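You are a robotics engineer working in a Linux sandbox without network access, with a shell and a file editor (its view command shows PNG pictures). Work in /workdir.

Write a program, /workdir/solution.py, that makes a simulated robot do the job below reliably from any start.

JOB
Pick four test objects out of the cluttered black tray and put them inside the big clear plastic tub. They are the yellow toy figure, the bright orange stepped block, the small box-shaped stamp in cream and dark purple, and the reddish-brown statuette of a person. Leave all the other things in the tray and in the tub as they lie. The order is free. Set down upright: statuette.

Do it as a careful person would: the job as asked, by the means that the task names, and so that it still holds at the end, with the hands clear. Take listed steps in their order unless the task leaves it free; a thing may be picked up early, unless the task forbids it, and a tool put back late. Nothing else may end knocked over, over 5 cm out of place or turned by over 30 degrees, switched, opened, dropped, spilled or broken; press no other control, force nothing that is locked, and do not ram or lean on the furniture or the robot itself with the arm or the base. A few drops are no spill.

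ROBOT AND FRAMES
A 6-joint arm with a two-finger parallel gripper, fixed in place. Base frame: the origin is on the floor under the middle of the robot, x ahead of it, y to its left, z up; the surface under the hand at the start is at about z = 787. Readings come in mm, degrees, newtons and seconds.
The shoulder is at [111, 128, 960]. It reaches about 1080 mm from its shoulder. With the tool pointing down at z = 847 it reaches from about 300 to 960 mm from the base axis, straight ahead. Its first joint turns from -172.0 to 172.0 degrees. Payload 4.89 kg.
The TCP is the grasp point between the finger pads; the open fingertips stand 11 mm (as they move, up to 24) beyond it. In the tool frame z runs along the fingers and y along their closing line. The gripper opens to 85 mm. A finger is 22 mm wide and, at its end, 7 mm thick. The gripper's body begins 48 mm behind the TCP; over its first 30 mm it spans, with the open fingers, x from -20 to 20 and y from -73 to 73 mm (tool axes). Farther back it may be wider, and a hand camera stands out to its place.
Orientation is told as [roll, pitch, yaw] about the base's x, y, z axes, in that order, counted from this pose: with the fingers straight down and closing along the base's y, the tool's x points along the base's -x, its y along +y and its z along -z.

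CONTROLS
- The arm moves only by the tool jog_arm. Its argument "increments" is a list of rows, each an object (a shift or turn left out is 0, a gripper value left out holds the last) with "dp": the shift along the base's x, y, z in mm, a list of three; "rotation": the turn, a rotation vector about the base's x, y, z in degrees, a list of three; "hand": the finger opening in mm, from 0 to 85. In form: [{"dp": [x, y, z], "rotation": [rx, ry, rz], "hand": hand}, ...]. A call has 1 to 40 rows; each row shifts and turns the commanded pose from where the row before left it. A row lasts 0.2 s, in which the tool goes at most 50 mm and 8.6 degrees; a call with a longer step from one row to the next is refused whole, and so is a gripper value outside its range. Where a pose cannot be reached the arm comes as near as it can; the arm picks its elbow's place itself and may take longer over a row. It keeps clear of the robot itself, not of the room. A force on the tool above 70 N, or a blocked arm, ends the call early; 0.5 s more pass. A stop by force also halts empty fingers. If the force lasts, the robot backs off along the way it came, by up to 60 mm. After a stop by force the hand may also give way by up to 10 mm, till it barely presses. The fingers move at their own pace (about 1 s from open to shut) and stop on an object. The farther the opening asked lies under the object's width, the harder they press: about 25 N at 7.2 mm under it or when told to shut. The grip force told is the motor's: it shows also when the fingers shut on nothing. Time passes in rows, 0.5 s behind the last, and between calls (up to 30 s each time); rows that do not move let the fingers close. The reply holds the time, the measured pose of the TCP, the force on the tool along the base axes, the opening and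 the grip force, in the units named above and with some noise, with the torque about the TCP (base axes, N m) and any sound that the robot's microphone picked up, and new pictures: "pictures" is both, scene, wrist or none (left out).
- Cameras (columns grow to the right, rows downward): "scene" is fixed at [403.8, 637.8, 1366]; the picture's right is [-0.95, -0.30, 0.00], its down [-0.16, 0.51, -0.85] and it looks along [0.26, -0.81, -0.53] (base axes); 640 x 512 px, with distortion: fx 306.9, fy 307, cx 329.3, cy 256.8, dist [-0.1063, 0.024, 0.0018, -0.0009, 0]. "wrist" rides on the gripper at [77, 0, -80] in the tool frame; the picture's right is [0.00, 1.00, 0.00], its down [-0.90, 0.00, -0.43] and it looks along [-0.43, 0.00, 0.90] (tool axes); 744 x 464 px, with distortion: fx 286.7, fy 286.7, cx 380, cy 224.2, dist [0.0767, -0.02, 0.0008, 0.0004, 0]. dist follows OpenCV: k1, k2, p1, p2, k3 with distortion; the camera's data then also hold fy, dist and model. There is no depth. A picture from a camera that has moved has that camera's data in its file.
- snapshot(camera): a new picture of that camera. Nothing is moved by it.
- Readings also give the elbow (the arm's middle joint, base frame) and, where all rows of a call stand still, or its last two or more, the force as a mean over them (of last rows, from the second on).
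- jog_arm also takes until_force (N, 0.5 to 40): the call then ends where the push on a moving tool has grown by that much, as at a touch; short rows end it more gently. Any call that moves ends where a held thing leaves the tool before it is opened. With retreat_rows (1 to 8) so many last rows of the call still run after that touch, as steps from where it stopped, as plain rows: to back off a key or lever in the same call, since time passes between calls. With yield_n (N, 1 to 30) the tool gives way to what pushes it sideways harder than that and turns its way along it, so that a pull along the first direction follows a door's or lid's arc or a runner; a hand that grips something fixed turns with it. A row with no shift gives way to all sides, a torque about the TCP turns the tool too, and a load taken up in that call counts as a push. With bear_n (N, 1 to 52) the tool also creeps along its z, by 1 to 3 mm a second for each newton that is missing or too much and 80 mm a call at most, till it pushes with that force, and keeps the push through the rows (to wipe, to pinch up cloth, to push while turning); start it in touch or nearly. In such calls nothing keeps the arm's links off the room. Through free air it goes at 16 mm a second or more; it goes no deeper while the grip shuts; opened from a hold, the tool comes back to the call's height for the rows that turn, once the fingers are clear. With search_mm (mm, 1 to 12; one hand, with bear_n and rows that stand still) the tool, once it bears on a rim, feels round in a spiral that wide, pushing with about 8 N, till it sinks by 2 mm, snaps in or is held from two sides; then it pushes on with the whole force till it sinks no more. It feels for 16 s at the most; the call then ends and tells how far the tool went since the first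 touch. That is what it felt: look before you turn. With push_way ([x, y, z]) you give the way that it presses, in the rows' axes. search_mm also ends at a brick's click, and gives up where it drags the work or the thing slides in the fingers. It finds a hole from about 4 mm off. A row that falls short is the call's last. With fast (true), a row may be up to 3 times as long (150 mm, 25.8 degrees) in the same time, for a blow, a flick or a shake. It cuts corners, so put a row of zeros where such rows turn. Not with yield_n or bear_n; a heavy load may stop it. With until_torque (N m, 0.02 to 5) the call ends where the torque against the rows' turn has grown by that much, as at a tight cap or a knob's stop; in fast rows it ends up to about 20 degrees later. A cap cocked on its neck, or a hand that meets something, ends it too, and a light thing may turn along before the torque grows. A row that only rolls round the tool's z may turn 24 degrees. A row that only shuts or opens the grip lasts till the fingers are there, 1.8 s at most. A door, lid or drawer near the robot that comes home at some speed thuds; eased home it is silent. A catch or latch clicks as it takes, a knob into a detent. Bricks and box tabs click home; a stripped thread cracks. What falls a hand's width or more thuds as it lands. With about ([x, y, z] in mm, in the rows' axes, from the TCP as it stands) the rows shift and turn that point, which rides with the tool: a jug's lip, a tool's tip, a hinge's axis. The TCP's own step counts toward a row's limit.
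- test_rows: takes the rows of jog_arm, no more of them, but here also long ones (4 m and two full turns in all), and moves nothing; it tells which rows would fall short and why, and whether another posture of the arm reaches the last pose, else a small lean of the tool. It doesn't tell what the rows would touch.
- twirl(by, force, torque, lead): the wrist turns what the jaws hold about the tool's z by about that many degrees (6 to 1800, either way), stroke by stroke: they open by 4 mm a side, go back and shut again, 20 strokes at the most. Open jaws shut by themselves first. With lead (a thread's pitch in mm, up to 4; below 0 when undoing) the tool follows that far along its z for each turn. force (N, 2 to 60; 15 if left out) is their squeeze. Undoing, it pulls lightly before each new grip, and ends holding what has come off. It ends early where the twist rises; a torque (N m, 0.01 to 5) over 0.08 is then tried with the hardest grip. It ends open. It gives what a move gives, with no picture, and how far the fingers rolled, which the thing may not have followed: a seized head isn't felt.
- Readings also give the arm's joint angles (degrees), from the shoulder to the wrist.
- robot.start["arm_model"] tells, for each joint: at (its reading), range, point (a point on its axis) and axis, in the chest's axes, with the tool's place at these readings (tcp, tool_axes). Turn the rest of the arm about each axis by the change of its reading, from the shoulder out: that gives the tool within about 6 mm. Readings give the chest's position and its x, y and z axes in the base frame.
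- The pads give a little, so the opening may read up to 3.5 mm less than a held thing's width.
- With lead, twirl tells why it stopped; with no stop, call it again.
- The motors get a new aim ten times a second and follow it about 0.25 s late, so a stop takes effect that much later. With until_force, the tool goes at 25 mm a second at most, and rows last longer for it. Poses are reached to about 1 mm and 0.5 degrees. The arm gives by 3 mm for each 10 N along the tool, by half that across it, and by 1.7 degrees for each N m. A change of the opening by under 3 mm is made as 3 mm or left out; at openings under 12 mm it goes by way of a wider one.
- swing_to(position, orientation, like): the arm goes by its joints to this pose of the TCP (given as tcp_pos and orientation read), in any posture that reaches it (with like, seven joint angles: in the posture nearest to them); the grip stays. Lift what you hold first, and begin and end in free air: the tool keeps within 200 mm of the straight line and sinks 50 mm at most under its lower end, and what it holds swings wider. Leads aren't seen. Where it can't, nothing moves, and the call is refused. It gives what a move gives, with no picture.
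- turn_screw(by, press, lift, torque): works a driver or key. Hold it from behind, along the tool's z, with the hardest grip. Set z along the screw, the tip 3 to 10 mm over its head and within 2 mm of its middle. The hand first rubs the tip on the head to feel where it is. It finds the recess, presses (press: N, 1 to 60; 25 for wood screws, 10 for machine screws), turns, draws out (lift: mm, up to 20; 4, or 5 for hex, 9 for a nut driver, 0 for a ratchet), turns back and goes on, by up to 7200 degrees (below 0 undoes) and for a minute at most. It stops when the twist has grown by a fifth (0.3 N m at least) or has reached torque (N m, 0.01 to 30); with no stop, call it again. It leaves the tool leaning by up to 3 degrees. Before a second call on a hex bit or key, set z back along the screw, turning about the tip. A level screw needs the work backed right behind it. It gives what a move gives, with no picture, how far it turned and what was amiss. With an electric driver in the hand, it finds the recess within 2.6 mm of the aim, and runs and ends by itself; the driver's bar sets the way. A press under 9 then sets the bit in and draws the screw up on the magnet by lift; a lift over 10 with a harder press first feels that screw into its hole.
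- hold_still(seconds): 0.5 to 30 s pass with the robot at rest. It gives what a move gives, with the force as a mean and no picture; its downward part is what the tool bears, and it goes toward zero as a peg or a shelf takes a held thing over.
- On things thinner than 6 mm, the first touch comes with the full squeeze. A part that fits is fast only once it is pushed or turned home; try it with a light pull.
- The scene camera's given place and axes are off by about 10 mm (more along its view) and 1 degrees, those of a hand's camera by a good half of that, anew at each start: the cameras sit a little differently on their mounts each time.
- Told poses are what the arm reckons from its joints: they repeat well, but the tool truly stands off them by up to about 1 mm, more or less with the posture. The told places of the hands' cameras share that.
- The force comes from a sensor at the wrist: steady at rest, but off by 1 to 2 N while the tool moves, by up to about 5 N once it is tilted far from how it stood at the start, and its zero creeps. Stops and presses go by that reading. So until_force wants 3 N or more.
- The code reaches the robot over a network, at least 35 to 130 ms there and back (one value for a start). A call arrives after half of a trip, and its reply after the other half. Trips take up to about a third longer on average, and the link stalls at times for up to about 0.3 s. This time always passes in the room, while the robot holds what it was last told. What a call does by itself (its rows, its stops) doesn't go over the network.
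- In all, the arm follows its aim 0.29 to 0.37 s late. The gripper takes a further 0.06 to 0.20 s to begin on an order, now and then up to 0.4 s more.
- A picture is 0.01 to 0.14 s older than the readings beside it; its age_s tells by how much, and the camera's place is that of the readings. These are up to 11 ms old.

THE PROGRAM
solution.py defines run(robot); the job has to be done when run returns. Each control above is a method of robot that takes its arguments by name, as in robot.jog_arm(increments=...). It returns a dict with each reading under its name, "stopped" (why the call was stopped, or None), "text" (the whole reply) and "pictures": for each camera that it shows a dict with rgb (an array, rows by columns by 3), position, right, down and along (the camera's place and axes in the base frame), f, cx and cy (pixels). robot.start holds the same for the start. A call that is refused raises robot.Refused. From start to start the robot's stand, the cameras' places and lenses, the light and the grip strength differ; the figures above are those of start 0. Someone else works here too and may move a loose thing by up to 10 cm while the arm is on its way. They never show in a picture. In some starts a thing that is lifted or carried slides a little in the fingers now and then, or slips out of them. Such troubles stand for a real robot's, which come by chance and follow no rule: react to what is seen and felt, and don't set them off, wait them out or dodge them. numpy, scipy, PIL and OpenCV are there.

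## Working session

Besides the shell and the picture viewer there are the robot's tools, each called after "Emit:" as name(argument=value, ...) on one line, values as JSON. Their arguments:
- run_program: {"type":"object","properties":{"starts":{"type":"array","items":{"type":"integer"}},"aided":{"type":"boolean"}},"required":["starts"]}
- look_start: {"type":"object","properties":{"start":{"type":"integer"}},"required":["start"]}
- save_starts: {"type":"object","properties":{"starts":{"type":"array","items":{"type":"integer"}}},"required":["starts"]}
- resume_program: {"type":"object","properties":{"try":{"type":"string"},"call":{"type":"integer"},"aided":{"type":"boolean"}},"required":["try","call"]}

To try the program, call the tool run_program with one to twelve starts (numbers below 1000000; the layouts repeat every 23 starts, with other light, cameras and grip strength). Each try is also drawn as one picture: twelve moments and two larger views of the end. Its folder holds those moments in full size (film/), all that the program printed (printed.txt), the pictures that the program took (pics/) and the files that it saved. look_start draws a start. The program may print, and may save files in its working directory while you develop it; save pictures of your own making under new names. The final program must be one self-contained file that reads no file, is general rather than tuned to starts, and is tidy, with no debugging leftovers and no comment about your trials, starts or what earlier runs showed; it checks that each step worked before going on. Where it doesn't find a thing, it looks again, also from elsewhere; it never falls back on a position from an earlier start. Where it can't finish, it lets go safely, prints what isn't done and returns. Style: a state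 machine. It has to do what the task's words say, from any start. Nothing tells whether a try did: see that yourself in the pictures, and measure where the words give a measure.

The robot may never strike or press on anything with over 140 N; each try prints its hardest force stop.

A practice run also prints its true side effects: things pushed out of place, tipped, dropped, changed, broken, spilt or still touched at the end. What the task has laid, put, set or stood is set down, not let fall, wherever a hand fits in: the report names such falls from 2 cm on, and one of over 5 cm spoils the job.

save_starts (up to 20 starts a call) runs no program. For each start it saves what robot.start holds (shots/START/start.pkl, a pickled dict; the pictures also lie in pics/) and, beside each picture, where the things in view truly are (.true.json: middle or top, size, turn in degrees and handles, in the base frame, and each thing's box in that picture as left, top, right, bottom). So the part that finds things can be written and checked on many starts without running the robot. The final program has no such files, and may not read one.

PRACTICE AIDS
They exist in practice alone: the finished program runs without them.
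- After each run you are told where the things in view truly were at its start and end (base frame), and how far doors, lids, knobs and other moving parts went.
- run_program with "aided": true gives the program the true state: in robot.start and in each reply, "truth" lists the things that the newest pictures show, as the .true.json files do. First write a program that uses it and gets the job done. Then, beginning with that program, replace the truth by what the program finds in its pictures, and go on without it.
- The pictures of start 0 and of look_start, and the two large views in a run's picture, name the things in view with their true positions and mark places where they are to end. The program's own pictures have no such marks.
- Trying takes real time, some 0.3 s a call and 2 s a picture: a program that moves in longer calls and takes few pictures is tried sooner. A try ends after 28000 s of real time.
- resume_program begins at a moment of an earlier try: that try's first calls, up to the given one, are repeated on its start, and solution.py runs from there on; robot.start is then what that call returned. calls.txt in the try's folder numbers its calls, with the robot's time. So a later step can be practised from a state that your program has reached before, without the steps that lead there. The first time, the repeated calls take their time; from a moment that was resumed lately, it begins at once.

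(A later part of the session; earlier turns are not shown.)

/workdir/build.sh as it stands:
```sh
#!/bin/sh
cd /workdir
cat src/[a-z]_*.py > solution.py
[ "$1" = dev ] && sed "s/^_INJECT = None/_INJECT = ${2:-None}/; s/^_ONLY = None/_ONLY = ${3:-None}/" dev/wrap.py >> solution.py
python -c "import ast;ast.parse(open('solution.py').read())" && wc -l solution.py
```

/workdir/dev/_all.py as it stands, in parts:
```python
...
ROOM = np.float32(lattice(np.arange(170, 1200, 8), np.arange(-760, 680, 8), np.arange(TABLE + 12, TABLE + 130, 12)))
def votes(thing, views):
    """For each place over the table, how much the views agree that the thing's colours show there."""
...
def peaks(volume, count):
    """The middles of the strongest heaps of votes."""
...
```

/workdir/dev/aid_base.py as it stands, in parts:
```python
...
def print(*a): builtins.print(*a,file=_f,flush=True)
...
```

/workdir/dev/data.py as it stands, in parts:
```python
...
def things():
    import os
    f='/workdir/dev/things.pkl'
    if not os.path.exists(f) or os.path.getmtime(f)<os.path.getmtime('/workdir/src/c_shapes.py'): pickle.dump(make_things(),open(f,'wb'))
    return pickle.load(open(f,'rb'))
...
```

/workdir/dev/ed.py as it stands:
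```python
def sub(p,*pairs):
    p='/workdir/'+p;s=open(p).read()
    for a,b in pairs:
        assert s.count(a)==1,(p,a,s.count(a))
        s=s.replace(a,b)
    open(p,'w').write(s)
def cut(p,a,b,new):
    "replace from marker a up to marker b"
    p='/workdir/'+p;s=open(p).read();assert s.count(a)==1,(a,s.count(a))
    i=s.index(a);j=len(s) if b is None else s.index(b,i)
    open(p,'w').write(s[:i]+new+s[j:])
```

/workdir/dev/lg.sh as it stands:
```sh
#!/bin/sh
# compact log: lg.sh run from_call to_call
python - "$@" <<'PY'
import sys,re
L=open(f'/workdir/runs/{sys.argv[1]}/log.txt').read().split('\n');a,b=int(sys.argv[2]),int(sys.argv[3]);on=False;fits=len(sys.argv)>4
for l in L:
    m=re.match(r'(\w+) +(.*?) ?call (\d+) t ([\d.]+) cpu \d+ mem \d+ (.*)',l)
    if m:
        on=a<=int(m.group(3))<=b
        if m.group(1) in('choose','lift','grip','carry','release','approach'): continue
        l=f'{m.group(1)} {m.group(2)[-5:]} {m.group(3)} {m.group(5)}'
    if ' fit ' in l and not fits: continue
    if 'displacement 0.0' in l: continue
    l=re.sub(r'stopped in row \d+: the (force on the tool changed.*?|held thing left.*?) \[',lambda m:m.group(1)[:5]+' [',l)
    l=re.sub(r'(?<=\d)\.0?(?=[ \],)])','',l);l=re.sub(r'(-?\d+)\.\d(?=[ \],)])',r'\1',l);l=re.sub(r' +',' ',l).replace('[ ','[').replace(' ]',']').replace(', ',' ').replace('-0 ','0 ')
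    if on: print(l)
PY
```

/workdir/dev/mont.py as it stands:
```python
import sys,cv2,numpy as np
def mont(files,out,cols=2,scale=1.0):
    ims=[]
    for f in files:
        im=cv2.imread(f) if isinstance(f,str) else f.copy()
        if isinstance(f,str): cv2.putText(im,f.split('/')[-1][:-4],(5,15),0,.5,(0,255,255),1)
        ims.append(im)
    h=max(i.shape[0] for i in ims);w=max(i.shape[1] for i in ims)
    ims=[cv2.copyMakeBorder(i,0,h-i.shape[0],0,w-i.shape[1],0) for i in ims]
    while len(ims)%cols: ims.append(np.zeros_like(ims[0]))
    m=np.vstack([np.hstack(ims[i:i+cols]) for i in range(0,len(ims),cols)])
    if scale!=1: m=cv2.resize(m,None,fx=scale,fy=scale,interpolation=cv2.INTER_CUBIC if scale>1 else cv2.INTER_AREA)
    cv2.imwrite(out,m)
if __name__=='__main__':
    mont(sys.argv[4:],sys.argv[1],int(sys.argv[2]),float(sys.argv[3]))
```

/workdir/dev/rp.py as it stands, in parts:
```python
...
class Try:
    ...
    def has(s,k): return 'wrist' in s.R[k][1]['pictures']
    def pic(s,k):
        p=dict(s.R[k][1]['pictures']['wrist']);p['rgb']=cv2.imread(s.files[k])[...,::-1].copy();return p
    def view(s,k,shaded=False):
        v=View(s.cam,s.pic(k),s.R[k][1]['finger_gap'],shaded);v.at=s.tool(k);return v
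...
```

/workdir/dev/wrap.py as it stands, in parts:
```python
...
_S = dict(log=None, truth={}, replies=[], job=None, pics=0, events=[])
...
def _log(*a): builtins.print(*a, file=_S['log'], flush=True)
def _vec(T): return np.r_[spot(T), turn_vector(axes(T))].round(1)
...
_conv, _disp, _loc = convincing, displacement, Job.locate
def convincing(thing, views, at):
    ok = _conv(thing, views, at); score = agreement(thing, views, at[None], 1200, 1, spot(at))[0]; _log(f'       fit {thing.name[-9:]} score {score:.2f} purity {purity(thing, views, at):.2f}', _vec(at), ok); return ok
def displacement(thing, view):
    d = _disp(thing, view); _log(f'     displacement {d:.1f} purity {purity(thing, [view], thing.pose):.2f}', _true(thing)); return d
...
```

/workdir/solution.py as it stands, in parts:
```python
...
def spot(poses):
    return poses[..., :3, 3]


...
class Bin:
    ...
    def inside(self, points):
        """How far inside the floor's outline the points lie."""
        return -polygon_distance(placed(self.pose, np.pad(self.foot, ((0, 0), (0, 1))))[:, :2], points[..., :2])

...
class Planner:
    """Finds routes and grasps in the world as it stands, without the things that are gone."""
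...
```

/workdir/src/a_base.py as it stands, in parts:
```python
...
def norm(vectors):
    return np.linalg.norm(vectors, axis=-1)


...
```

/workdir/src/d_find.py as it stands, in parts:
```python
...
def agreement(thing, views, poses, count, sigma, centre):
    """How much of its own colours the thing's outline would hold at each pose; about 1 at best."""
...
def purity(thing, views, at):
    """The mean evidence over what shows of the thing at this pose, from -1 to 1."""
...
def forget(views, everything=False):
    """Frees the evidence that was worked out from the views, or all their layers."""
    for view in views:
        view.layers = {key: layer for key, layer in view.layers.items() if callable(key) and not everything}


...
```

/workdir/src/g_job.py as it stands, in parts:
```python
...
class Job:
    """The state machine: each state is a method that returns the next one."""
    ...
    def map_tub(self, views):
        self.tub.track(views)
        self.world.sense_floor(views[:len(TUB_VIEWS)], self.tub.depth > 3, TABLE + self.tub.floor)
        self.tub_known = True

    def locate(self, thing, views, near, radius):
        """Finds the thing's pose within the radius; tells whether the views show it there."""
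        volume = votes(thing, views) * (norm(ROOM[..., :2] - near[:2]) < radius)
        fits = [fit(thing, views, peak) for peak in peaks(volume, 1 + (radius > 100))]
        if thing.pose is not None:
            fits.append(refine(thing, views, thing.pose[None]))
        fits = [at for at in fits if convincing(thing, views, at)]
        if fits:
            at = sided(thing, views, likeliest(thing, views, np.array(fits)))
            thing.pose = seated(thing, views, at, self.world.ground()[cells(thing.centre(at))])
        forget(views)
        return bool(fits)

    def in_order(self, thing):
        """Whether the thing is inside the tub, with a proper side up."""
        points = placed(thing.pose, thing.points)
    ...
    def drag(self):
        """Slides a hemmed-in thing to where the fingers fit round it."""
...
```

Emit:
run_program(starts=[34,35,36,37,38,39,40], aided=true)

```text
start 34: the program ran to its end; ended at 696 s after 170 calls; force stops 0; side effects: none; picture: runs/016_start34/film.png
truly, at the start (base frame, mm): toy figure middle [718.0, 135.0, 824.0], turned -93.0 degrees; printed step block middle [697.0, 55.0, 840.0], turned -94.0 degrees; self-inking stamp middle [691.0, 4.0, 821.0], turned 89.0 degrees; printed statuette middle [883.0, 294.0, 846.0], turned -90.0 degrees
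truly, at the end (base frame, mm): toy figure middle [903.0, -445.0, 811.0], turned -139.0 degrees; printed step block middle [684.0, -436.0, 807.0], turned -174.0 degrees; self-inking stamp middle [655.0, -336.0, 809.0], turned 76.0 degrees; printed statuette middle [662.0, -184.0, 834.0], turned -168.0 degrees; round tape measure middle [777.0, 101.0, 815.0], turned -90.0 degrees; pipe connector middle [818.0, -20.0, 828.0], turned -91.0 degrees; wall hook pack middle [821.0, 48.0, 821.0], turned -119.0 degrees; picking tray middle [849.0, 141.0, 831.0], turned -90.0 degrees; dish brush middle [831.0, 202.0, 841.0], turned -71.0 degrees; magnet pack middle [803.0, 204.0, 809.0], turned -70.0 degrees
truly, parts that move: stamp grip slides from 0 (shut) to 11 (open) mm: -0 at the start, -0 to -0 on the way, -0 at the end
surv insp DROP reco insp DROP reco insp insp set_ veri insp DROP reco insp insp set_ veri insp set_ veri insp set_ veri revi fini

start 35: the program ran to its end; ended at 1222 s after 275 calls; force stops 0; side effects: none; picture: runs/016_start35/film.png
truly, at the start (base frame, mm): toy figure middle [718.0, 85.0, 824.0], turned -93.0 degrees; printed step block middle [697.0, 5.0, 840.0], turned -94.0 degrees; self-inking stamp middle [691.0, -46.0, 821.0], turned 89.0 degrees; printed statuette middle [883.0, 244.0, 846.0], turned -90.0 degrees
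truly, at the end (base frame, mm): toy figure middle [978.0, -442.0, 811.0], turned 109.0 degrees; printed step block middle [683.0, -156.0, 836.0], turned 99.0 degrees; self-inking stamp middle [691.0, -482.0, 808.0], turned 30.0 degrees; printed statuette middle [659.0, -411.0, 834.0], turned 21.0 degrees; round tape measure middle [768.0, 41.0, 815.0], turned -90.0 degrees; wall hook pack middle [820.0, -1.0, 821.0], turned -119.0 degrees; pipe connector middle [817.0, -70.0, 828.0], turned -90.0 degrees; dish brush middle [831.0, 152.0, 841.0], turned -71.0 degrees; magnet pack middle [803.0, 154.0, 809.0], turned -70.0 degrees; picking tray middle [849.0, 90.0, 831.0], turned -90.0 degrees
truly, parts that move: stamp grip slides from 0 (shut) to 11 (open) mm: -0 at the start, -0 to -0 on the way, -0 at the end
Not done: the orange stepped block fell into the tub and could not be taken again.
surv insp DROP reco insp DROP reco insp insp insp drag put_ insp drag put_ insp DROP reco insp insp set_ insp set_ veri insp DROP reco insp insp set_ veri insp set_ veri insp insp drag put_ insp drag put_ insp insp insp insp put_ give revi fini

start 36: the program ran to its end; ended at 751 s after 182 calls; force stops 0; side effects: none; picture: runs/016_start36/film.png
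truly, at the start (base frame, mm): toy figure middle [718.0, 136.0, 824.0], turned -93.0 degrees; printed step block middle [697.0, 55.0, 840.0], turned -94.0 degrees; self-inking stamp middle [691.0, 4.0, 821.0], turned 89.0 degrees; printed statuette middle [883.0, 294.0, 846.0], turned -90.0 degrees; teether pack middle [783.0, -284.0, 835.0], turned -68.0 degrees
truly, at the end (base frame, mm): toy figure middle [670.0, -363.0, 811.0], turned 30.0 degrees; printed step block middle [809.0, -428.0, 828.0], turned -58.0 degrees; self-inking stamp middle [663.0, -193.0, 808.0], turned -60.0 degrees; printed statuette middle [904.0, -443.0, 834.0], turned 127.0 degrees; round tape measure middle [768.0, 91.0, 815.0], turned -90.0 degrees; pipe connector middle [817.0, -20.0, 828.0], turned -90.0 degrees; stamp grip middle [650.0, -200.0, 808.0], slid to -0.0 (shut 0.0, open 11.0); wall hook pack middle [820.0, 49.0, 821.0], turned -119.0 degrees; picking tray middle [850.0, 141.0, 831.0], turned -90.0 degrees; dish brush middle [831.0, 202.0, 841.0], turned -71.0 degrees; magnet pack middle [803.0, 204.0, 809.0], turned -70.0 degrees
truly, parts that move: stamp grip slides from 0 (shut) to 11 (open) mm: -0 at the start, -0 to -0 on the way, -0 at the end
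surv insp DROP reco insp insp set_ veri insp DROP reco insp insp DROP reco insp set_ veri insp set_ veri insp set_ veri revi fini

start 37: the program ran to its end; ended at 798 s after 205 calls; force stops 0; side effects: none; picture: runs/016_start37/film.png
truly, at the start (base frame, mm): toy figure middle [718.0, 135.0, 824.0], turned -93.0 degrees; printed step block middle [697.0, 55.0, 840.0], turned -94.0 degrees; self-inking stamp middle [691.0, 4.0, 821.0], turned 89.0 degrees; printed statuette middle [883.0, 294.0, 846.0], turned -90.0 degrees
truly, at the end (base frame, mm): toy figure middle [862.0, -435.0, 811.0], turned -117.0 degrees; printed step block middle [665.0, -428.0, 807.0], turned 21.0 degrees; self-inking stamp middle [658.0, -335.0, 808.0], turned -84.0 degrees; printed statuette middle [653.0, -198.0, 834.0], turned -166.0 degrees; round tape measure middle [768.0, 90.0, 815.0], turned -90.0 degrees; pipe connector middle [823.0, -20.0, 828.0], turned -91.0 degrees; wall hook pack middle [820.0, 48.0, 821.0], turned -119.0 degrees; picking tray middle [849.0, 140.0, 831.0], turned -90.0 degrees; dish brush middle [831.0, 202.0, 841.0], turned -71.0 degrees; magnet pack middle [803.0, 204.0, 809.0], turned -70.0 degrees
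truly, parts that move: stamp grip slides from 0 (shut) to 11 (open) mm: -0 at the start, -0 to -0 on the way, -0 at the end
surv insp DROP reco insp insp set_ insp set_ veri insp DROP reco insp insp set_ veri insp reco insp set_ veri insp set_ set_ veri revi fini

start 38: the program ran to its end; ended at 771 s after 193 calls; force stops 0; side effects: none; picture: runs/016_start38/film.png
truly, at the start (base frame, mm): toy figure middle [718.0, 135.0, 824.0], turned -93.0 degrees; printed step block middle [697.0, 55.0, 840.0], turned -94.0 degrees; self-inking stamp middle [691.0, 4.0, 821.0], turned 89.0 degrees; printed statuette middle [883.0, 294.0, 846.0], turned -90.0 degrees
truly, at the end (base frame, mm): toy figure middle [667.0, -374.0, 811.0], turned 37.0 degrees; printed step block middle [744.0, -442.0, 828.0], turned 143.0 degrees; self-inking stamp middle [661.0, -192.0, 808.0], turned -140.0 degrees; printed statuette middle [978.0, -307.0, 834.0], turned -167.0 degrees; round tape measure middle [768.0, 91.0, 815.0], turned -90.0 degrees; stamp grip middle [652.0, -181.0, 808.0], slid to -0.0 (shut 0.0, open 11.0); pipe connector middle [817.0, -20.0, 828.0], turned -90.0 degrees; wall hook pack middle [820.0, 49.0, 821.0], turned -119.0 degrees; picking tray middle [850.0, 141.0, 831.0], turned -90.0 degrees; dish brush middle [831.0, 202.0, 841.0], turned -71.0 degrees; magnet pack middle [803.0, 204.0, 809.0], turned -70.0 degrees
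truly, parts that move: stamp grip slides from 0 (shut) to 11 (open) mm: -0 at the start, -0 to -0 on the way, -0 at the end
surv insp set_ veri insp DROP reco insp reco insp insp reco insp set_ veri insp reco insp DROP reco insp set_ veri insp set_ veri revi fini

start 39: the program ran to its end; ended at 1050 s after 267 calls; force stops 0; side effects: none; picture: runs/016_start39/film.png
truly, at the start (base frame, mm): toy figure middle [718.0, 136.0, 824.0], turned -93.0 degrees; printed step block middle [697.0, 55.0, 840.0], turned -94.0 degrees; self-inking stamp middle [691.0, 4.0, 821.0], turned 89.0 degrees; printed statuette middle [883.0, 294.0, 846.0], turned -90.0 degrees; teether pack middle [783.0, -284.0, 835.0], turned -68.0 degrees; stamp grip middle [706.0, 4.0, 820.0], slid to -0.0 (shut 0.0, open 11.0)
truly, at the end (base frame, mm): toy figure middle [983.0, -384.0, 811.0], turned 116.0 degrees; printed step block middle [808.0, -432.0, 807.0], turned 39.0 degrees; self-inking stamp middle [670.0, -340.0, 820.0], turned -48.0 degrees; printed statuette middle [697.0, -419.0, 834.0], turned -59.0 degrees; round tape measure middle [768.0, 91.0, 815.0], turned -90.0 degrees; pipe connector middle [817.0, -20.0, 828.0], turned -90.0 degrees; wall hook pack middle [820.0, 49.0, 821.0], turned -119.0 degrees; picking tray middle [850.0, 141.0, 831.0], turned -90.0 degrees; dish brush middle [831.0, 202.0, 841.0], turned -71.0 degrees; magnet pack middle [803.0, 204.0, 809.0], turned -70.0 degrees
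truly, parts that move: stamp grip slides from 0 (shut) to 11 (open) mm: -0 at the start, -0 to 0.6 on the way, -0 at the end
surv insp DROP reco insp set_ set_ insp set_ veri insp DROP reco insp insp set_ veri insp DROP reco insp insp sear insp insp insp set_ set_ set_ insp set_ veri insp set_ veri revi fini

start 40: the program ran to its end; ended at 866 s after 217 calls; force stops 0; side effects: none; picture: runs/016_start40/film.png
truly, at the start (base frame, mm): toy figure middle [718.0, 135.0, 824.0], turned -93.0 degrees; printed step block middle [697.0, 55.0, 840.0], turned -94.0 degrees; self-inking stamp middle [691.0, 4.0, 821.0], turned 89.0 degrees; printed statuette middle [883.0, 294.0, 846.0], turned -90.0 degrees; stamp grip middle [706.0, 3.0, 820.0], slid to -0.0 (shut 0.0, open 11.0)
truly, at the end (base frame, mm): toy figure middle [919.0, -433.0, 811.0], turned -90.0 degrees; printed step block middle [653.0, -357.0, 828.0], turned 69.0 degrees; self-inking stamp middle [676.0, -432.0, 808.0], turned 154.0 degrees; printed statuette middle [749.0, -424.0, 834.0], turned -82.0 degrees; round tape measure middle [784.0, 87.0, 815.0], turned -95.0 degrees; pipe connector middle [817.0, -20.0, 828.0], turned -90.0 degrees; wall hook pack middle [820.0, 49.0, 821.0], turned -119.0 degrees; picking tray middle [849.0, 141.0, 831.0], turned -90.0 degrees; dish brush middle [832.0, 202.0, 841.0], turned -70.0 degrees; magnet pack middle [804.0, 204.0, 809.0], turned -70.0 degrees
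truly, parts that move: stamp grip slides from 0 (shut) to 11 (open) mm: -0 at the start, -0 to -0 on the way, -0 at the end
surv insp set_ veri insp DROP reco insp set_ veri insp DROP reco insp insp set_ veri insp DROP reco insp reco insp insp set_ insp set_ veri revi fini
```

```bash
cd /workdir/dev && ./lg.sh 016_start35 20 90 | cut -c1-220; echo ......; ./lg.sh 016_start35 195 280 | cut -c1-220
```

```text
aim block 23 [704 6 973 1 15 -4] gap 33.1
 grasp 25 [704 6 973 1 15 -4] hold [8 0 26 2 -162 1] w 33 o 53 berth 15 [663 -234 854 4 -17 -168] room [11] [3]
 held [696 6 945 0 -1 -6] true ([697 7 948] -95 0)
 THUD
 stop 25 PRACTICE DROP [690 -70 1010] [0 0 -0] gap 0.0
aim block 26 [690 -70 1030 2 5 -57] gap 0.0
 grasp 25 [704 6 973 1 15 -4] hold [8 0 26 2 -162 1] w 33 o 53 berth 15 [663 -234 854 4 -17 -168] room [11] [3]
 held [688 -69 1022 -8 -10 -57] true ([661 -31 876] -83 2)
recover block 27 [691 -70 1051 2 5 -57] gap 0.0
inspect block 28 [691 -70 1090 2 5 -57] gap 0.0
 located True ped block [658 -30 876 0 0 6] true ([661 -31 876] -83 2)
 located True oy figure [716 86 824 0 0 -2] true ([718 85 824] -93 0)
 located False ple stamp [690 -46 821 0 0 0] true ([687 -45 821] 90 90)
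plan block 32 [734 -124 967 0 0 100] gap 85.2
 grasp 34 [664 -29 878 0 0 -174] hold [5 0 0 180 0 0] w 33 o 53 berth 28 [781 -476 828 0 0 -119] room [11] [11]
aim block 39 [664 -29 945 0 0 -174] gap 33.6
 grasp 34 [664 -29 945 0 0 -174] hold [7 0 1 179 -1 -1] w 33 o 53 berth 27 [786 -476 829 -1 0 -126] room [11] [9]
 held [656 -29 943 1 0 7] true ([660 -29 944] -82 2)
 stop 41 PRACTICE DROP [617 -191 996] [0 0 0] gap 0.0
aim block 42 [617 -191 1017 0 0 -159] gap 0.0
 grasp 34 [664 -29 945 0 0 -174] hold [7 0 1 179 -1 -1] w 33 o 53 berth 27 [786 -476 829 -1 0 -126] room [11] [9]
 held [610 -192 1034 0 0 22] true ([683 -156 836] 99 90)
recover block 43 [617 -191 1037 0 0 -159] gap 0.0
inspect block 44 [617 -191 1077 0 0 -159] gap 0.0
 located True ped block [682 -155 843 124 18 -122] true ([683 -156 836] 99 90)
inspect block 48 [609 -261 967 0 0 50] gap 85.2
 located True ped block [681 -152 842 122 10 -118] true ([683 -156 836] 99 90)
 located True ple stamp [688 -43 821 0 0 -0] true ([688 -45 821] 90 92)
plan block 52 [675 -177 979 0 0 -160] gap 85.2
 grasp -27 [703 -119 901 -60 -13 100] hold [-58 -26 -29 29 110 110] w 17 o 27 berth -41 [910 -488 833 -11 -28 -21] room [25] [11]
inspect block 64 [676 -91 958 -57 -12 99] gap 27.1
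 located True ped block [682 -153 842 124 14 -120] true ([683 -156 836] 99 90)
 located True ple stamp [688 -43 821 0 0 0] true ([688 -45 821] 90 92)
plan block 68 [749 -193 972 0 0 90] gap 85.2
drag block 68 [749 -193 972 0 0 90] gap 85.2
put_off block 68 [749 -193 972 0 0 90] gap 85.2
inspect block 68 [749 -193 972 0 0 90] gap 85.2
 located True ped block [682 -155 840 122 12 -123] true ([683 -156 836] 99 90)
 located True ple stamp [687 -43 821 0 0 -0] true ([688 -45 821] 90 92)
plan block 72 [692 -224 973 0 0 40] gap 85.2
drag block 79 [796 -246 995 2 5 -20] gap 85.2
put_off block 79 [796 -246 995 2 5 -20] gap 85.2
inspect igure 79 [796 -246 995 2 5 -20] gap 85.2
 located True oy figure [716 86 824 0 0 -3] true ([718 85 824] -93 0)
 located True ple stamp [688 -44 821 0 0 0] true ([688 -45 821] 90 92)
plan igure 83 [693 60 966 0 0 -160] gap 85.2
 grasp 6 [688 88 821 0 0 -3] hold [-28 0 -3 0 180 0] w 75 o 85 berth -7 [686 -458 808 0 0 -132] room [1] [4]
aim igure 89 [688 88 926 0 0 -3] gap 76.0
 grasp 6 [688 88 926 0 0 -3] hold [-28 0 -2 0 180 -0] w 75 o 85 berth -7 [686 -458 809 0 0 -132] room [1] [4]
 held [715 85 928 0 0 -3] true ([719 85 928] -93 0)
 THUD
 stop 91 PRACTICE DROP [523 -207 970] [0 0 0] gap 0.0
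......
aim uette 195 [661 -403 1018 1 1 -156] gap 30.4
 grasp 32 [661 -403 1018 1 1 -156] hold [6 1 22 -130 123 -0] w 30 o 50 berth 27 [661 -403 856 1 0 -155] room [10] [15]
 held [664 -408 996 0 0 111] true ([666 -408 997] 24 1)
set_down uette 195 [661 -403 1018 1 1 -156] gap 30.4
 stop 198 force [661 -403 855] [0 0 1] gap 30.4
verify uette 201 [661 -404 900 1 0 -156] gap 40.4
 located True statuette [665 -407 833 0 0 111] true ([666 -408 834] 24 0)
inspect block 206 [678 -468 967 0 0 80] gap 85.2
 located True ped block [681 -149 841 126 12 -119] true ([683 -156 836] 99 90)
plan block 210 [672 -188 978 0 0 -160] gap 85.2
 grasp -51 [703 -120 902 -57 -12 98] hold [-58 -26 -29 29 110 110] w 17 o 37 berth -65 [795 -477 833 -2 -30 -3] room [5] [14]
inspect block 218 [695 -81 925 -57 -12 98] gap 36.8
 located True ped block [681 -154 841 123 14 -120] true ([683 -156 836] 99 90)
plan block 223 [750 -190 972 0 0 90] gap 85.2
drag block 223 [750 -190 972 0 0 90] gap 85.2
put_off block 223 [750 -190 972 0 0 90] gap 85.2
inspect block 223 [750 -190 972 0 0 90] gap 85.2
 located True ped block [682 -154 840 123 13 -123] true ([683 -156 836] 99 90)
plan block 227 [693 -224 972 0 0 40] gap 85.2
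drag block 234 [797 -247 995 2 5 -20] gap 85.2
put_off block 234 [797 -247 995 2 5 -20] gap 85.2
inspect block 234 [797 -247 995 2 5 -20] gap 85.2
 located True ped block [681 -152 841 122 10 -118] true ([683 -156 836] 99 90)
plan block 238 [718 -215 970 0 0 70] gap 85.2
 grasp -27 [704 -125 904 -31 -8 -79] hold [-62 -20 -29 -80 46 -46] w 17 o 37 berth -38 [510 -291 824 59 -10 -100] room [38] [17]
 displacement 64 purity 0.31 ([683 -156 836] 99 90)
inspect block 249 [696 -97 950 -31 -8 -79] gap 36.8
 located True ped block [815 -229 828 -140 0 -89] true ([683 -156 836] 99 90)
inspect block 253 [749 -193 972 0 0 90] gap 85.2
 located True ped block [840 -235 840 -51 -35 163] true ([683 -156 836] 99 90)
plan block 257 [812 -304 972 0 0 40] gap 85.2
 grasp -85 [843 -240 849 22 -35 -185] hold [-7 0 6 0 180 0] w 33 o 53 berth -90 [785 -484 834 0 0 -44] room [11] [13]
 stop 261 force [822 -252 876] [0 2 0] gap 53.2
inspect block 262 [812 -260 890 22 -35 -185] gap 53.2
 located True ped block [850 -227 826 -20 -135 15] true ([683 -156 836] 99 90)
plan block 267 [870 -293 968 0 0 70] gap 85.2
 grasp -82 [813 -218 860 44 -34 -67] hold [51 -8 0 -87 -23 23] w 75 o 85 berth -94 [463 -243 848 68 -1 -45] room [22] [53]
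put_off block 267 [870 -293 968 0 0 70] gap 85.2
give_up block 267 [870 -293 968 0 0 70] gap 85.2
review block 267 [870 -293 968 0 0 70] gap 85.2
 located True oy figure [978 -441 811 0 0 -160] true ([978 -442 811] 109 0)
 located True ple stamp [691 -482 808 0 0 -59] true ([691 -482 808] 30 92)
 located True statuette [657 -410 833 0 0 109] true ([659 -411 834] 21 0)
finish 274 [797 -248 995 1 5 -20] gap 85.2
```

View /workdir/runs/016_start35/film.png

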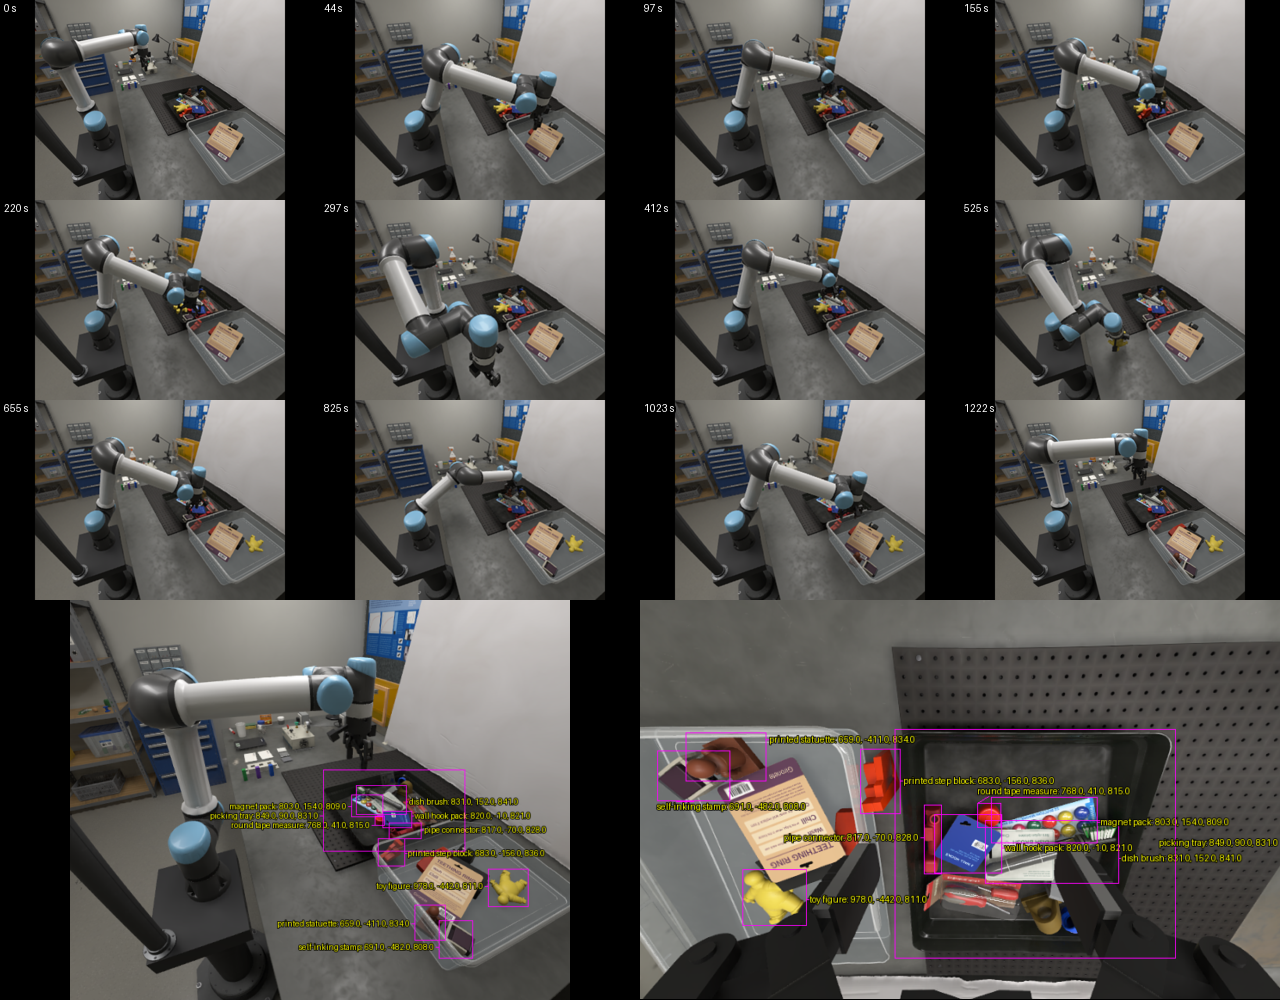

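```bash
cd /workdir/dev && ./lg.sh 016_start35 44 68 fits | grep -v stamp | cut -c1-200; grep -n "fit ped block" ../runs/016_start35/log.txt | tail -22 | cut -c1-150; cat rp.py; sed -n 53,66p ../runs/016_start35/calls.txt | cut -c1-250
```

```text
inspect block 44 [617 -191 1077 0 0 -159] gap 0.0
 fit ped block score 0.21 purity 0.28 [682 -155 843 124 18 -122] True
 fit ped block score 0.09 purity 0.37 [815 -237 836 19 148 -35] False
 located True ped block [682 -155 843 124 18 -122] true ([683 -156 836] 99 90)
inspect block 48 [609 -261 967 0 0 50] gap 85.2
 fit ped block score 0.23 purity 0.28 [681 -152 842 122 10 -118] True
 fit ped block score 0.07 purity 0.10 [785 -224 842 136 -54 -83] False
 fit ped block score 0.23 purity 0.28 [681 -152 841 122 10 -118] True
 located True ped block [681 -152 842 122 10 -118] true ([683 -156 836] 99 90)
plan block 52 [675 -177 979 0 0 -160] gap 85.2
 grasp -27 [703 -119 901 -60 -13 100] hold [-58 -26 -29 29 110 110] w 17 o 27 berth -41 [910 -488 833 -11 -28 -21] room [25] [11]
inspect block 64 [676 -91 958 -57 -12 99] gap 27.1
 fit ped block score 0.24 purity 0.29 [682 -153 842 124 14 -120] True
 fit ped block score 0.24 purity 0.29 [681 -153 841 124 14 -120] True
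 fit ped block score 0.24 purity 0.29 [681 -153 841 124 14 -120] True
 located True ped block [682 -153 842 124 14 -120] true ([683 -156 836] 99 90)
plan block 68 [749 -193 972 0 0 90] gap 85.2
drag block 68 [749 -193 972 0 0 90] gap 85.2
put_off block 68 [749 -193 972 0 0 90] gap 85.2
inspect block 68 [749 -193 972 0 0 90] gap 85.2
 fit ped block score 0.35 purity 0.40 [682 -154 839 122 13 -124] True
 fit ped block score 0.08 purity 0.14 [809 -232 839 75 -51 -135] False
 fit ped block score 0.35 purity 0.40 [682 -155 840 122 12 -123] True
 located True ped block [682 -155 840 122 12 -123] true ([683 -156 836] 99 90)
210:       fit ped block score 0.46 purity 0.47 [ 682.2 -156.5  840.6  123.    16.3 -123. ] True
262:       fit ped block score 0.03 purity 0.04 [ 798.8 -231.3  820.   -35.2 -109.    36.9] False
263:       fit ped block score 0.13 purity 0.16 [ 681.8 -149.2  841.1  126.2   12.4 -119.8] True
264:       fit ped block score -0.08 purity -0.09 [ 702.5 -155.1  844.9   24.3  126.2  -22.5] False
273:       fit ped block score 0.24 purity 0.29 [ 681.9 -154.1  841.9  123.7   14.6 -120.1] True
274:       fit ped block score 0.24 purity 0.29 [ 681.8 -154.1  841.7  123.7   14.5 -120. ] True
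275:       fit ped block score 0.24 purity 0.29 [ 681.9 -153.9  841.5  123.6   14.9 -120.1] True
281:       fit ped block score 0.34 purity 0.39 [ 681.9 -154.8  840.5  123.2   12.8 -124. ] True
282:       fit ped block score 0.07 purity 0.13 [ 810.2 -233.4  839.5   72.   -51.7 -136.5] False
283:       fit ped block score 0.34 purity 0.39 [ 682.  -154.7  840.4  123.1   13.1 -123.9] True
289:       fit ped block score 0.23 purity 0.28 [ 681.5 -152.   841.6  122.3   10.2 -118.7] True
290:       fit ped block score 0.22 purity 0.21 [ 819.8 -226.8  823.8 -150.    -2.4  -71.7] True
291:       fit ped block score 0.23 purity 0.27 [ 681.5 -152.   841.9  122.5   10.8 -118.7] True
299:       fit ped block score 0.29 purity 0.32 [ 815.4 -229.2  828.9 -140.4   -0.6  -89.9] True
300:       fit ped block score 0.21 purity 0.26 [ 681.7 -153.5  842.4  124.9   14.3 -119.7] True
301:       fit ped block score 0.21 purity 0.27 [ 681.7 -153.6  842.3  124.3   15.1 -119.9] True
304:       fit ped block score 0.31 purity 0.32 [ 840.5 -235.9  840.5  -51.1  -35.9  163.5] True
305:       fit ped block score 0.30 purity 0.31 [ 836.3 -236.3  840.6  -57.2  -39.9  162. ] True
306:       fit ped block score 0.28 purity 0.27 [ 834.1 -228.7  825.6 -138.8   14.   -61.8] True
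315:       fit ped block score 0.35 purity 0.35 [ 850.7 -227.   826.   -20.6 -135.9   15.5] True
316:       fit ped block score 0.34 purity 0.33 [ 841.3 -226.4  820.1  -22.8 -158.2   13.2] True
317:       fit ped block score 0.25 purity 0.26 [ 838.9 -237.1  839.6  -59.1  -32.1  165.5] True
"replay helper: views of a finished try by call number"
from data import *
import glob,re
class Try:
    def __init__(s,name):
        s.dir=f'/workdir/runs/{name}';s.R=pickle.load(open(s.dir+'/replies.pkl','rb'))
        s.w=pickle.load(open(sorted(glob.glob(s.dir+'/w*.pkl'))[0],'rb'))
        s.files=dict(zip([k for k in range(len(s.R)) if s.has(k)],sorted(glob.glob(s.dir+'/pics/*_wrist.png'))))
        assert len(s.files)==sum(s.has(k) for k in range(len(s.R)))==len(glob.glob(s.dir+'/pics/*_wrist.png'))
        s.cam=Camera(s.pic(0),s.tool(0));s.cam.error=s.w['error'];s.cam.balance=s.w['balance']
        s.log=open(s.dir+'/log.txt').read().split('\n')
    def tool(s,k):
        r=s.R[k][1];return pose(Rotation.from_euler('xyz',r['orientation'],degrees=True).as_matrix()@DOWN,r['tcp_pos'])
    def has(s,k): return 'wrist' in s.R[k][1]['pictures']
    def pic(s,k):
        p=dict(s.R[k][1]['pictures']['wrist']);p['rgb']=cv2.imread(s.files[k])[...,::-1].copy();return p
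    def view(s,k,shaded=False):
        v=View(s.cam,s.pic(k),s.R[k][1]['finger_gap'],shaded);v.at=s.tool(k);return v
    def truth(s,k,i):
        for t in s.R[k][1].get('truth',[]):
            if t['name']==NAMES[i]: return t
    def world(s,k):
        f=max((int(re.search(r'w(\d+).pkl',f).group(1)),f) for f in glob.glob(s.dir+'/w*.pkl') if int(re.search(r'w(\d+).pkl',f).group(1))<=k)[1]
        return pickle.load(open(f,'rb'))
53 252.1 s jog_arm
54 255.2 s jog_arm
55 258.8 s jog_arm
56 261.2 s jog_arm
57 263.2 s jog_arm
58 271.2 s jog_arm
59 273.8 s jog_arm
60 297.1 s jog_arm
61 300.3 s jog_arm
62 304.3 s jog_arm
63 308.3 s jog_arm
64 318.4 s jog_arm
65 324.4 s jog_arm
66 331.0 s jog_arm
```

```bash
cd /workdir/dev && cat data.py | head -40; cat > t.py <<'EOF'
from rp import *
T=Try('016_start35')
for k in range(59,66): print(k,T.R[k][1]['tcp_pos'],T.R[k][1]['orientation'],T.R[k][1]['stopped'],T.R[k][1]['text'][-200:].replace('\n',' ') if k==64 else '')
ks=[45,46,47,48,254,255,256,257]
im=[T.pic(k)['rgb'][60:404,140:620] for k in ks]
cv2.imwrite('t.png',np.vstack([np.hstack(im[:4]),np.hstack(im[4:])])[...,::-1])
EOF
python t.py
```

```text
import sys,pickle;sys.path.insert(0,'/workdir/src')
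import numpy as np,cv2
np.set_printoptions(precision=2,suppress=True,linewidth=170)
from mont import mont
STARTS=[0,1,3,4,7,9,13,15,17,19,21]
def load(n,run='007'):
    L,st=pickle.load(open(f'/workdir/runs/{run}_start{n}/log.pkl','rb'))
    for e in L: e['pic']['rgb']=cv2.imdecode(e['pic']['rgb'],1)
    return L,st
import glob,types
def module(*extra):
    src=''.join(open(f).read() for f in sorted(glob.glob('/workdir/src/[a-z]_*.py')))
    open('/workdir/dev/_all.py','w').write(src)
    import importlib,_all;return importlib.reload(_all)
S=module();globals().update({k:v for k,v in vars(S).items() if not k.startswith('__')})
SHIFT={n:np.array([50,0,0] if n in(0,3,6,9,23) else [0,-50,0] if n in (1,4,7,10,12,24) else [0,0,0.]) for n in range(30)}
def views(n,cal=True):
    import os
    L,st=load(n);cam=Camera(L[0]['pic'],L[0]['at']);V=[]
    for e in L:
        v=View(cam,e['pic'],e['gap']);v.tag=e['tag'];v.at=e['at'];V.append(v)
    f=f'/workdir/dev/cal{n}.npy'
    if cal:
        if not os.path.exists(f): cam.calibrate(V[:19]);np.save(f,cam.error)
        cam.error=np.load(f)
    if hasattr(cam,'whiten'): cam.whiten(V[:7])
    return V,L[-1]['T'],st
def vec(T): return np.r_[turn_vector(axes(T)),spot(T)]
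NAMES=['printed step block','toy figure','self-inking stamp','printed statuette']
def things():
    import os
    f='/workdir/dev/things.pkl'
    if not os.path.exists(f) or os.path.getmtime(f)<os.path.getmtime('/workdir/src/c_shapes.py'): pickle.dump(make_things(),open(f,'wb'))
    return pickle.load(open(f,'rb'))
def true_pose(T,k):
    t=T[NAMES[k]];R=yawed(t['yaw']+(90 if k!=2 else -90))
    if k==2:R=R@turn([0,2,0])
    return pose(R,np.array(t['centre'])+[(2,0,2),(0,0,0),(2,-1,2),(2,0,2)][k])
def render(v,th,P):
    "label image by painter's algorithm"
59 [796.5, -247.3, 994.5] [-0.2, 4.9, -19.9] None 
60 [321.5, -420.9, 986.0] [0.0, 0.3, -160.0] None 
61 [307.9, -330.1, 982.0] [0.1, -0.4, -110.2] None 
62 [271.9, -422.5, 981.7] [0.0, 0.1, -19.9] None 
63 [365.2, -458.6, 982.0] [-0.1, 0.0, 69.9] None 
64 [676.3, -91.3, 957.6] [-5.5, 58.6, 95.7] None ody; short by 8.0 mm and 1.0 degrees) joints allow a turn about the tool's z of: [280.0, -60.0] chest position: [0.2, 0.0, 959.9] chest axes: [[1.0, 0.0001, 0.0], [-0.0001, 1.0, 0.0], [0.0, 0.0, 1.0]]
65 [683.4, -69.9, 977.0] [-0.2, 0.1, 140.1] None 
```

View /workdir/dev/t.png

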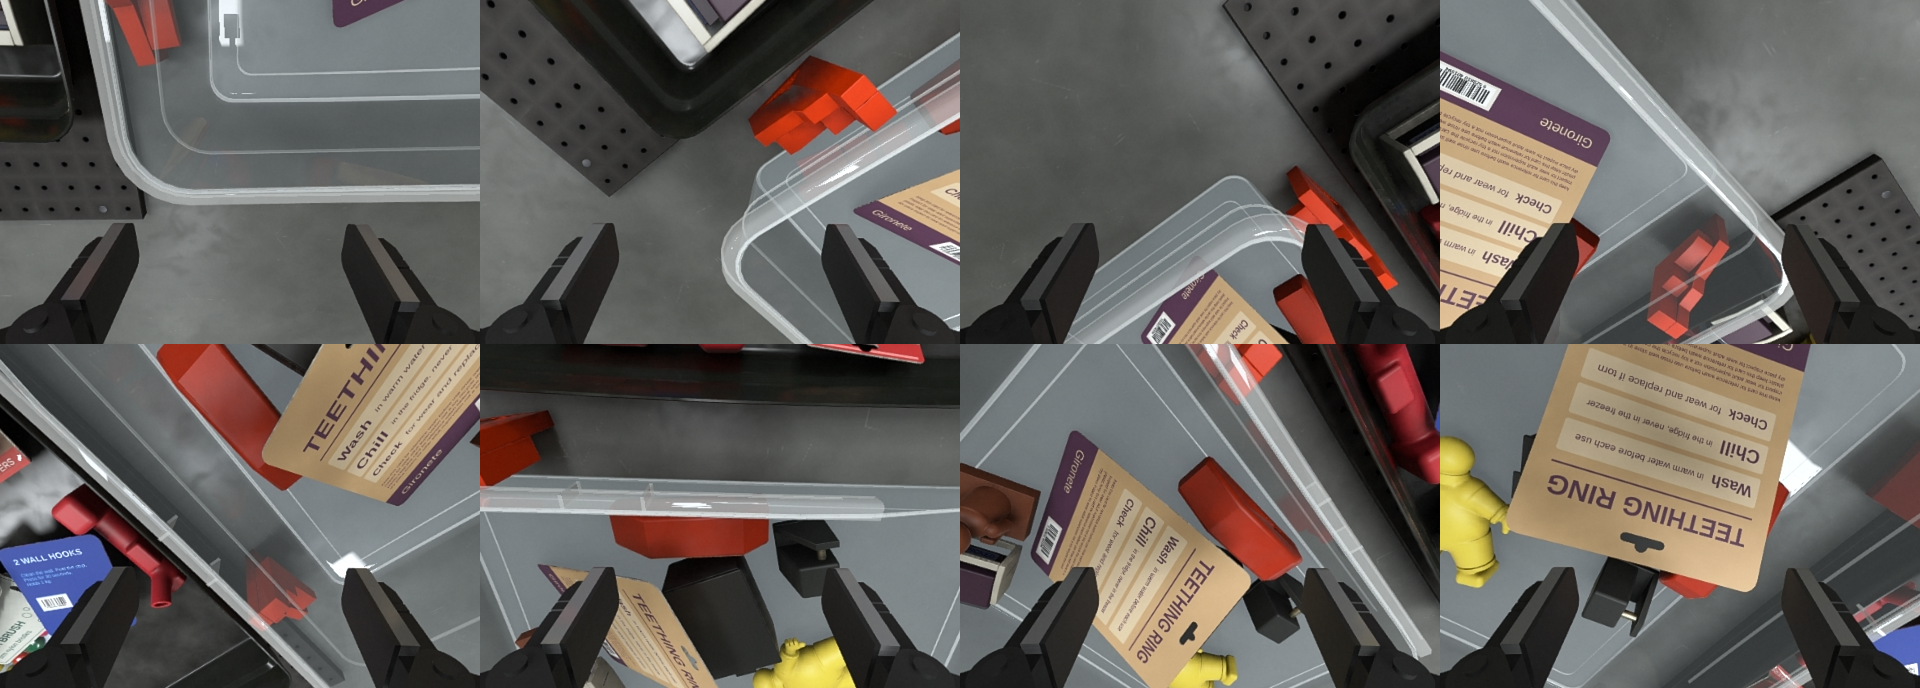

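```bash
cd /workdir/dev && cat > t.py <<'EOF'
from rp import *
T=Try('016_start35');th=things()
ks=[k for k in range(0,16) if T.has(k)];print(ks)
V=[T.view(k) for k in ks]
def at(vol,p,r=25): return vol[norm(ROOM-p)<r].max()
for t in th:
    a,b=votes(t,V[:7]),votes(t,V[7:14])
    print(t.name,'overview peaks',[(p.round(),round(float(at(a,p)),3)) for p in peaks(a,4)]);print('    tub peaks',[(p.round(),round(float(at(b,p)),3)) for p in peaks(b,3)])
t=th[0]
for k in (45,49,65,69,235,250,254,263):
    W=[T.view(j) for j in range(k,k+5) if T.has(j)][:4];v=votes(t,W)
    print(k,round(float(at(v,np.array([683,-156,836]))),3),round(float(at(v,np.array([820,-230,825]),45)),3))
EOF
python t.py
python - <<'EOF'
import glob,re,numpy as np,collections
D=collections.defaultdict(list)
for f in glob.glob('/workdir/runs/01[3-6]_*/log.txt'):
    fits=[]
    for l in open(f):
        m=re.match(r' +fit (.*) score (\S+) purity (\S+) \[(.*)\] (\w+)',l)
        if m: fits.append((m.group(1),float(m.group(2)),float(m.group(3)),np.array(m.group(4).split(),float)[:3]));continue
        m=re.match(r' +located (\w+) (.{9}) .* true \(\[(.*?)\]',l)
        if m:
            c=np.array(m.group(3).split(','),float)
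            good=[p for n,s,p,x in fits if np.linalg.norm(x-c)<12]
            if good: D[m.group(2),'true'].append(max(good))
            D[m.group(2),'false']+=[p for n,s,p,x in fits if np.linalg.norm(x-c)>70 and s>0.1 and p>0.1]
            fits=[]
for k in sorted(D): print(k,len(D[k]),np.percentile(D[k],[0,2,5,10,25,50,75,95,100]).round(2) if D[k] else '')
EOF
```

```text
[0, 1, 2, 3, 4, 5, 6, 7, 8, 9, 10, 11, 12, 13, 14, 15]
orange stepped block overview peaks [(array([695.,   4., 835.], dtype=float32), 0.52), (array([734., -12., 840.], dtype=float32), 0.465), (array([646.,  22., 839.], dtype=float32), 0.405), (array([740.,  39., 835.], dtype=float32), 0.175)]
    tub peaks [(array([ 880., -227.,  830.], dtype=float32), 0.295), (array([ 825., -227.,  825.], dtype=float32), 0.205), (array([ 787., -230.,  836.], dtype=float32), 0.155)]
yellow toy figure overview peaks [(array([710.,  92., 824.], dtype=float32), 0.59), (array([668.,  81., 826.], dtype=float32), 0.575), (array([667., 121., 820.], dtype=float32), 0.55), (array([759.,  85., 814.], dtype=float32), 0.533)]
    tub peaks [(array([727.,  94., 804.], dtype=float32), 0.006), (array([752.,  39., 841.], dtype=float32), 0.003)]
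cream and purple stamp overview peaks [(array([692., -47., 838.], dtype=float32), 0.341), (array([726., -74., 807.], dtype=float32), 0.185), (array([661.,  -8., 879.], dtype=float32), 0.137), (array([730., -23., 807.], dtype=float32), 0.151)]
    tub peaks [(array([704., -42., 832.], dtype=float32), 0.18), (array([707.,   2., 802.], dtype=float32), 0.166), (array([679., -94., 895.], dtype=float32), 0.127)]
reddish-brown statuette overview peaks [(array([884., 248., 827.], dtype=float32), 0.536), (array([921., 269., 805.], dtype=float32), 0.462), (array([926., 224., 806.], dtype=float32), 0.391), (array([832., 254., 873.], dtype=float32), 0.322)]
    tub peaks [(array([969., -40., 806.], dtype=float32), 0.012), (array([922., -73., 850.], dtype=float32), 0.005), (array([ 824., -310.,  884.], dtype=float32), 0.004)]
45 0.243 0.135
49 0.231 0.205
65 0.241 0.132
69 0.24 0.127
235 0.233 0.223
250 0.235 0.279
254 0.138 0.257
263 0.108 0.303
('oy figure', 'false') 0 
('oy figure', 'true') 87 [0.67 0.7  0.72 0.77 0.85 0.89 0.92 0.94 0.94]
('ped block', 'false') 10 [0.21 0.22 0.23 0.26 0.27 0.32 0.33 0.5  0.62]
('ped block', 'true') 66 [-0.17  0.09  0.27  0.29  0.66  0.75  0.84  0.9   0.93]
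('ple stamp', 'false') 0 
('ple stamp', 'true') 96 [-0.17 -0.02  0.22  0.3   0.37  0.58  0.65  0.77  0.78]
('statuette', 'false') 0 
('statuette', 'true') 55 [0.4  0.41 0.44 0.54 0.76 0.81 0.87 0.89 0.9 ]
```

```bash
cd /workdir/dev && python - <<'EOF'
from ed import *
sub('src/d_find.py',('''def convincing(thing, views, at):
    return agreement(thing, views, at[None], 1200, 1, spot(at))[0] > 0.1 and purity(thing, views, at) > 0.1
''','''def convincing(thing, views, at, least):
    return agreement(thing, views, at[None], 1200, 1, spot(at))[0] > 0.1 and purity(thing, views, at) > least
'''))
sub('src/g_job.py',('''        fits = [at for at in fits if convincing(thing, views, at)]
''','''        fits = [at for at in fits if convincing(thing, views, at, 0.45 if self.on_decoy(thing, at) else 0.1)]
'''),
('''    def locate(self, thing, views, near, radius):
''','''    def on_decoy(self, thing, at):
        """Whether something in the thing's colours lay at this place in the tub from the outset."""
        centre = thing.centre(at)
        return self.tub.inside(centre) > 0 and self.decoys[thing][norm(ROOM - centre) < 20].max(initial=0) > 0.1

    def locate(self, thing, views, near, radius):
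'''),
('''                forget(views)
        forget(views, everything=True)
        self.map_tub(close)
''','''                forget(views)
            self.decoys[thing] = np.maximum(self.decoys[thing], votes(thing, close) * (self.tub.inside(ROOM) > 0))
        forget(views, everything=True)
        self.map_tub(close)
'''))
sub('dev/wrap.py',('''def convincing(thing, views, at):
    ok = _conv(thing, views, at);''','''def convincing(thing, views, at, least):
    ok = _conv(thing, views, at, least);'''),("_vec(at), ok); return ok","_vec(at), ok, least); return ok"))
EOF
cat >> /tmp/force.py <<'EOF'
_verify = Job.verify
def _v(self):
    n = _verify(self)
    if n == self.choose and not _S.get(self.thing.name):
        _S[self.thing.name] = 1; self.queue.insert(0, self.done.pop()); self.guesses = [self.thing.centre()]
        _log('FORCED DRAG', Planner(self.arm, self.world, [self.thing]).drag(self.thing)); return self.drag
    return n
_v.__name__ = 'verify'; Job.verify = _v
EOF
cd /workdir && ./build.sh dev None && cat /tmp/force.py >> solution.py
```

```text
1902 solution.py
```

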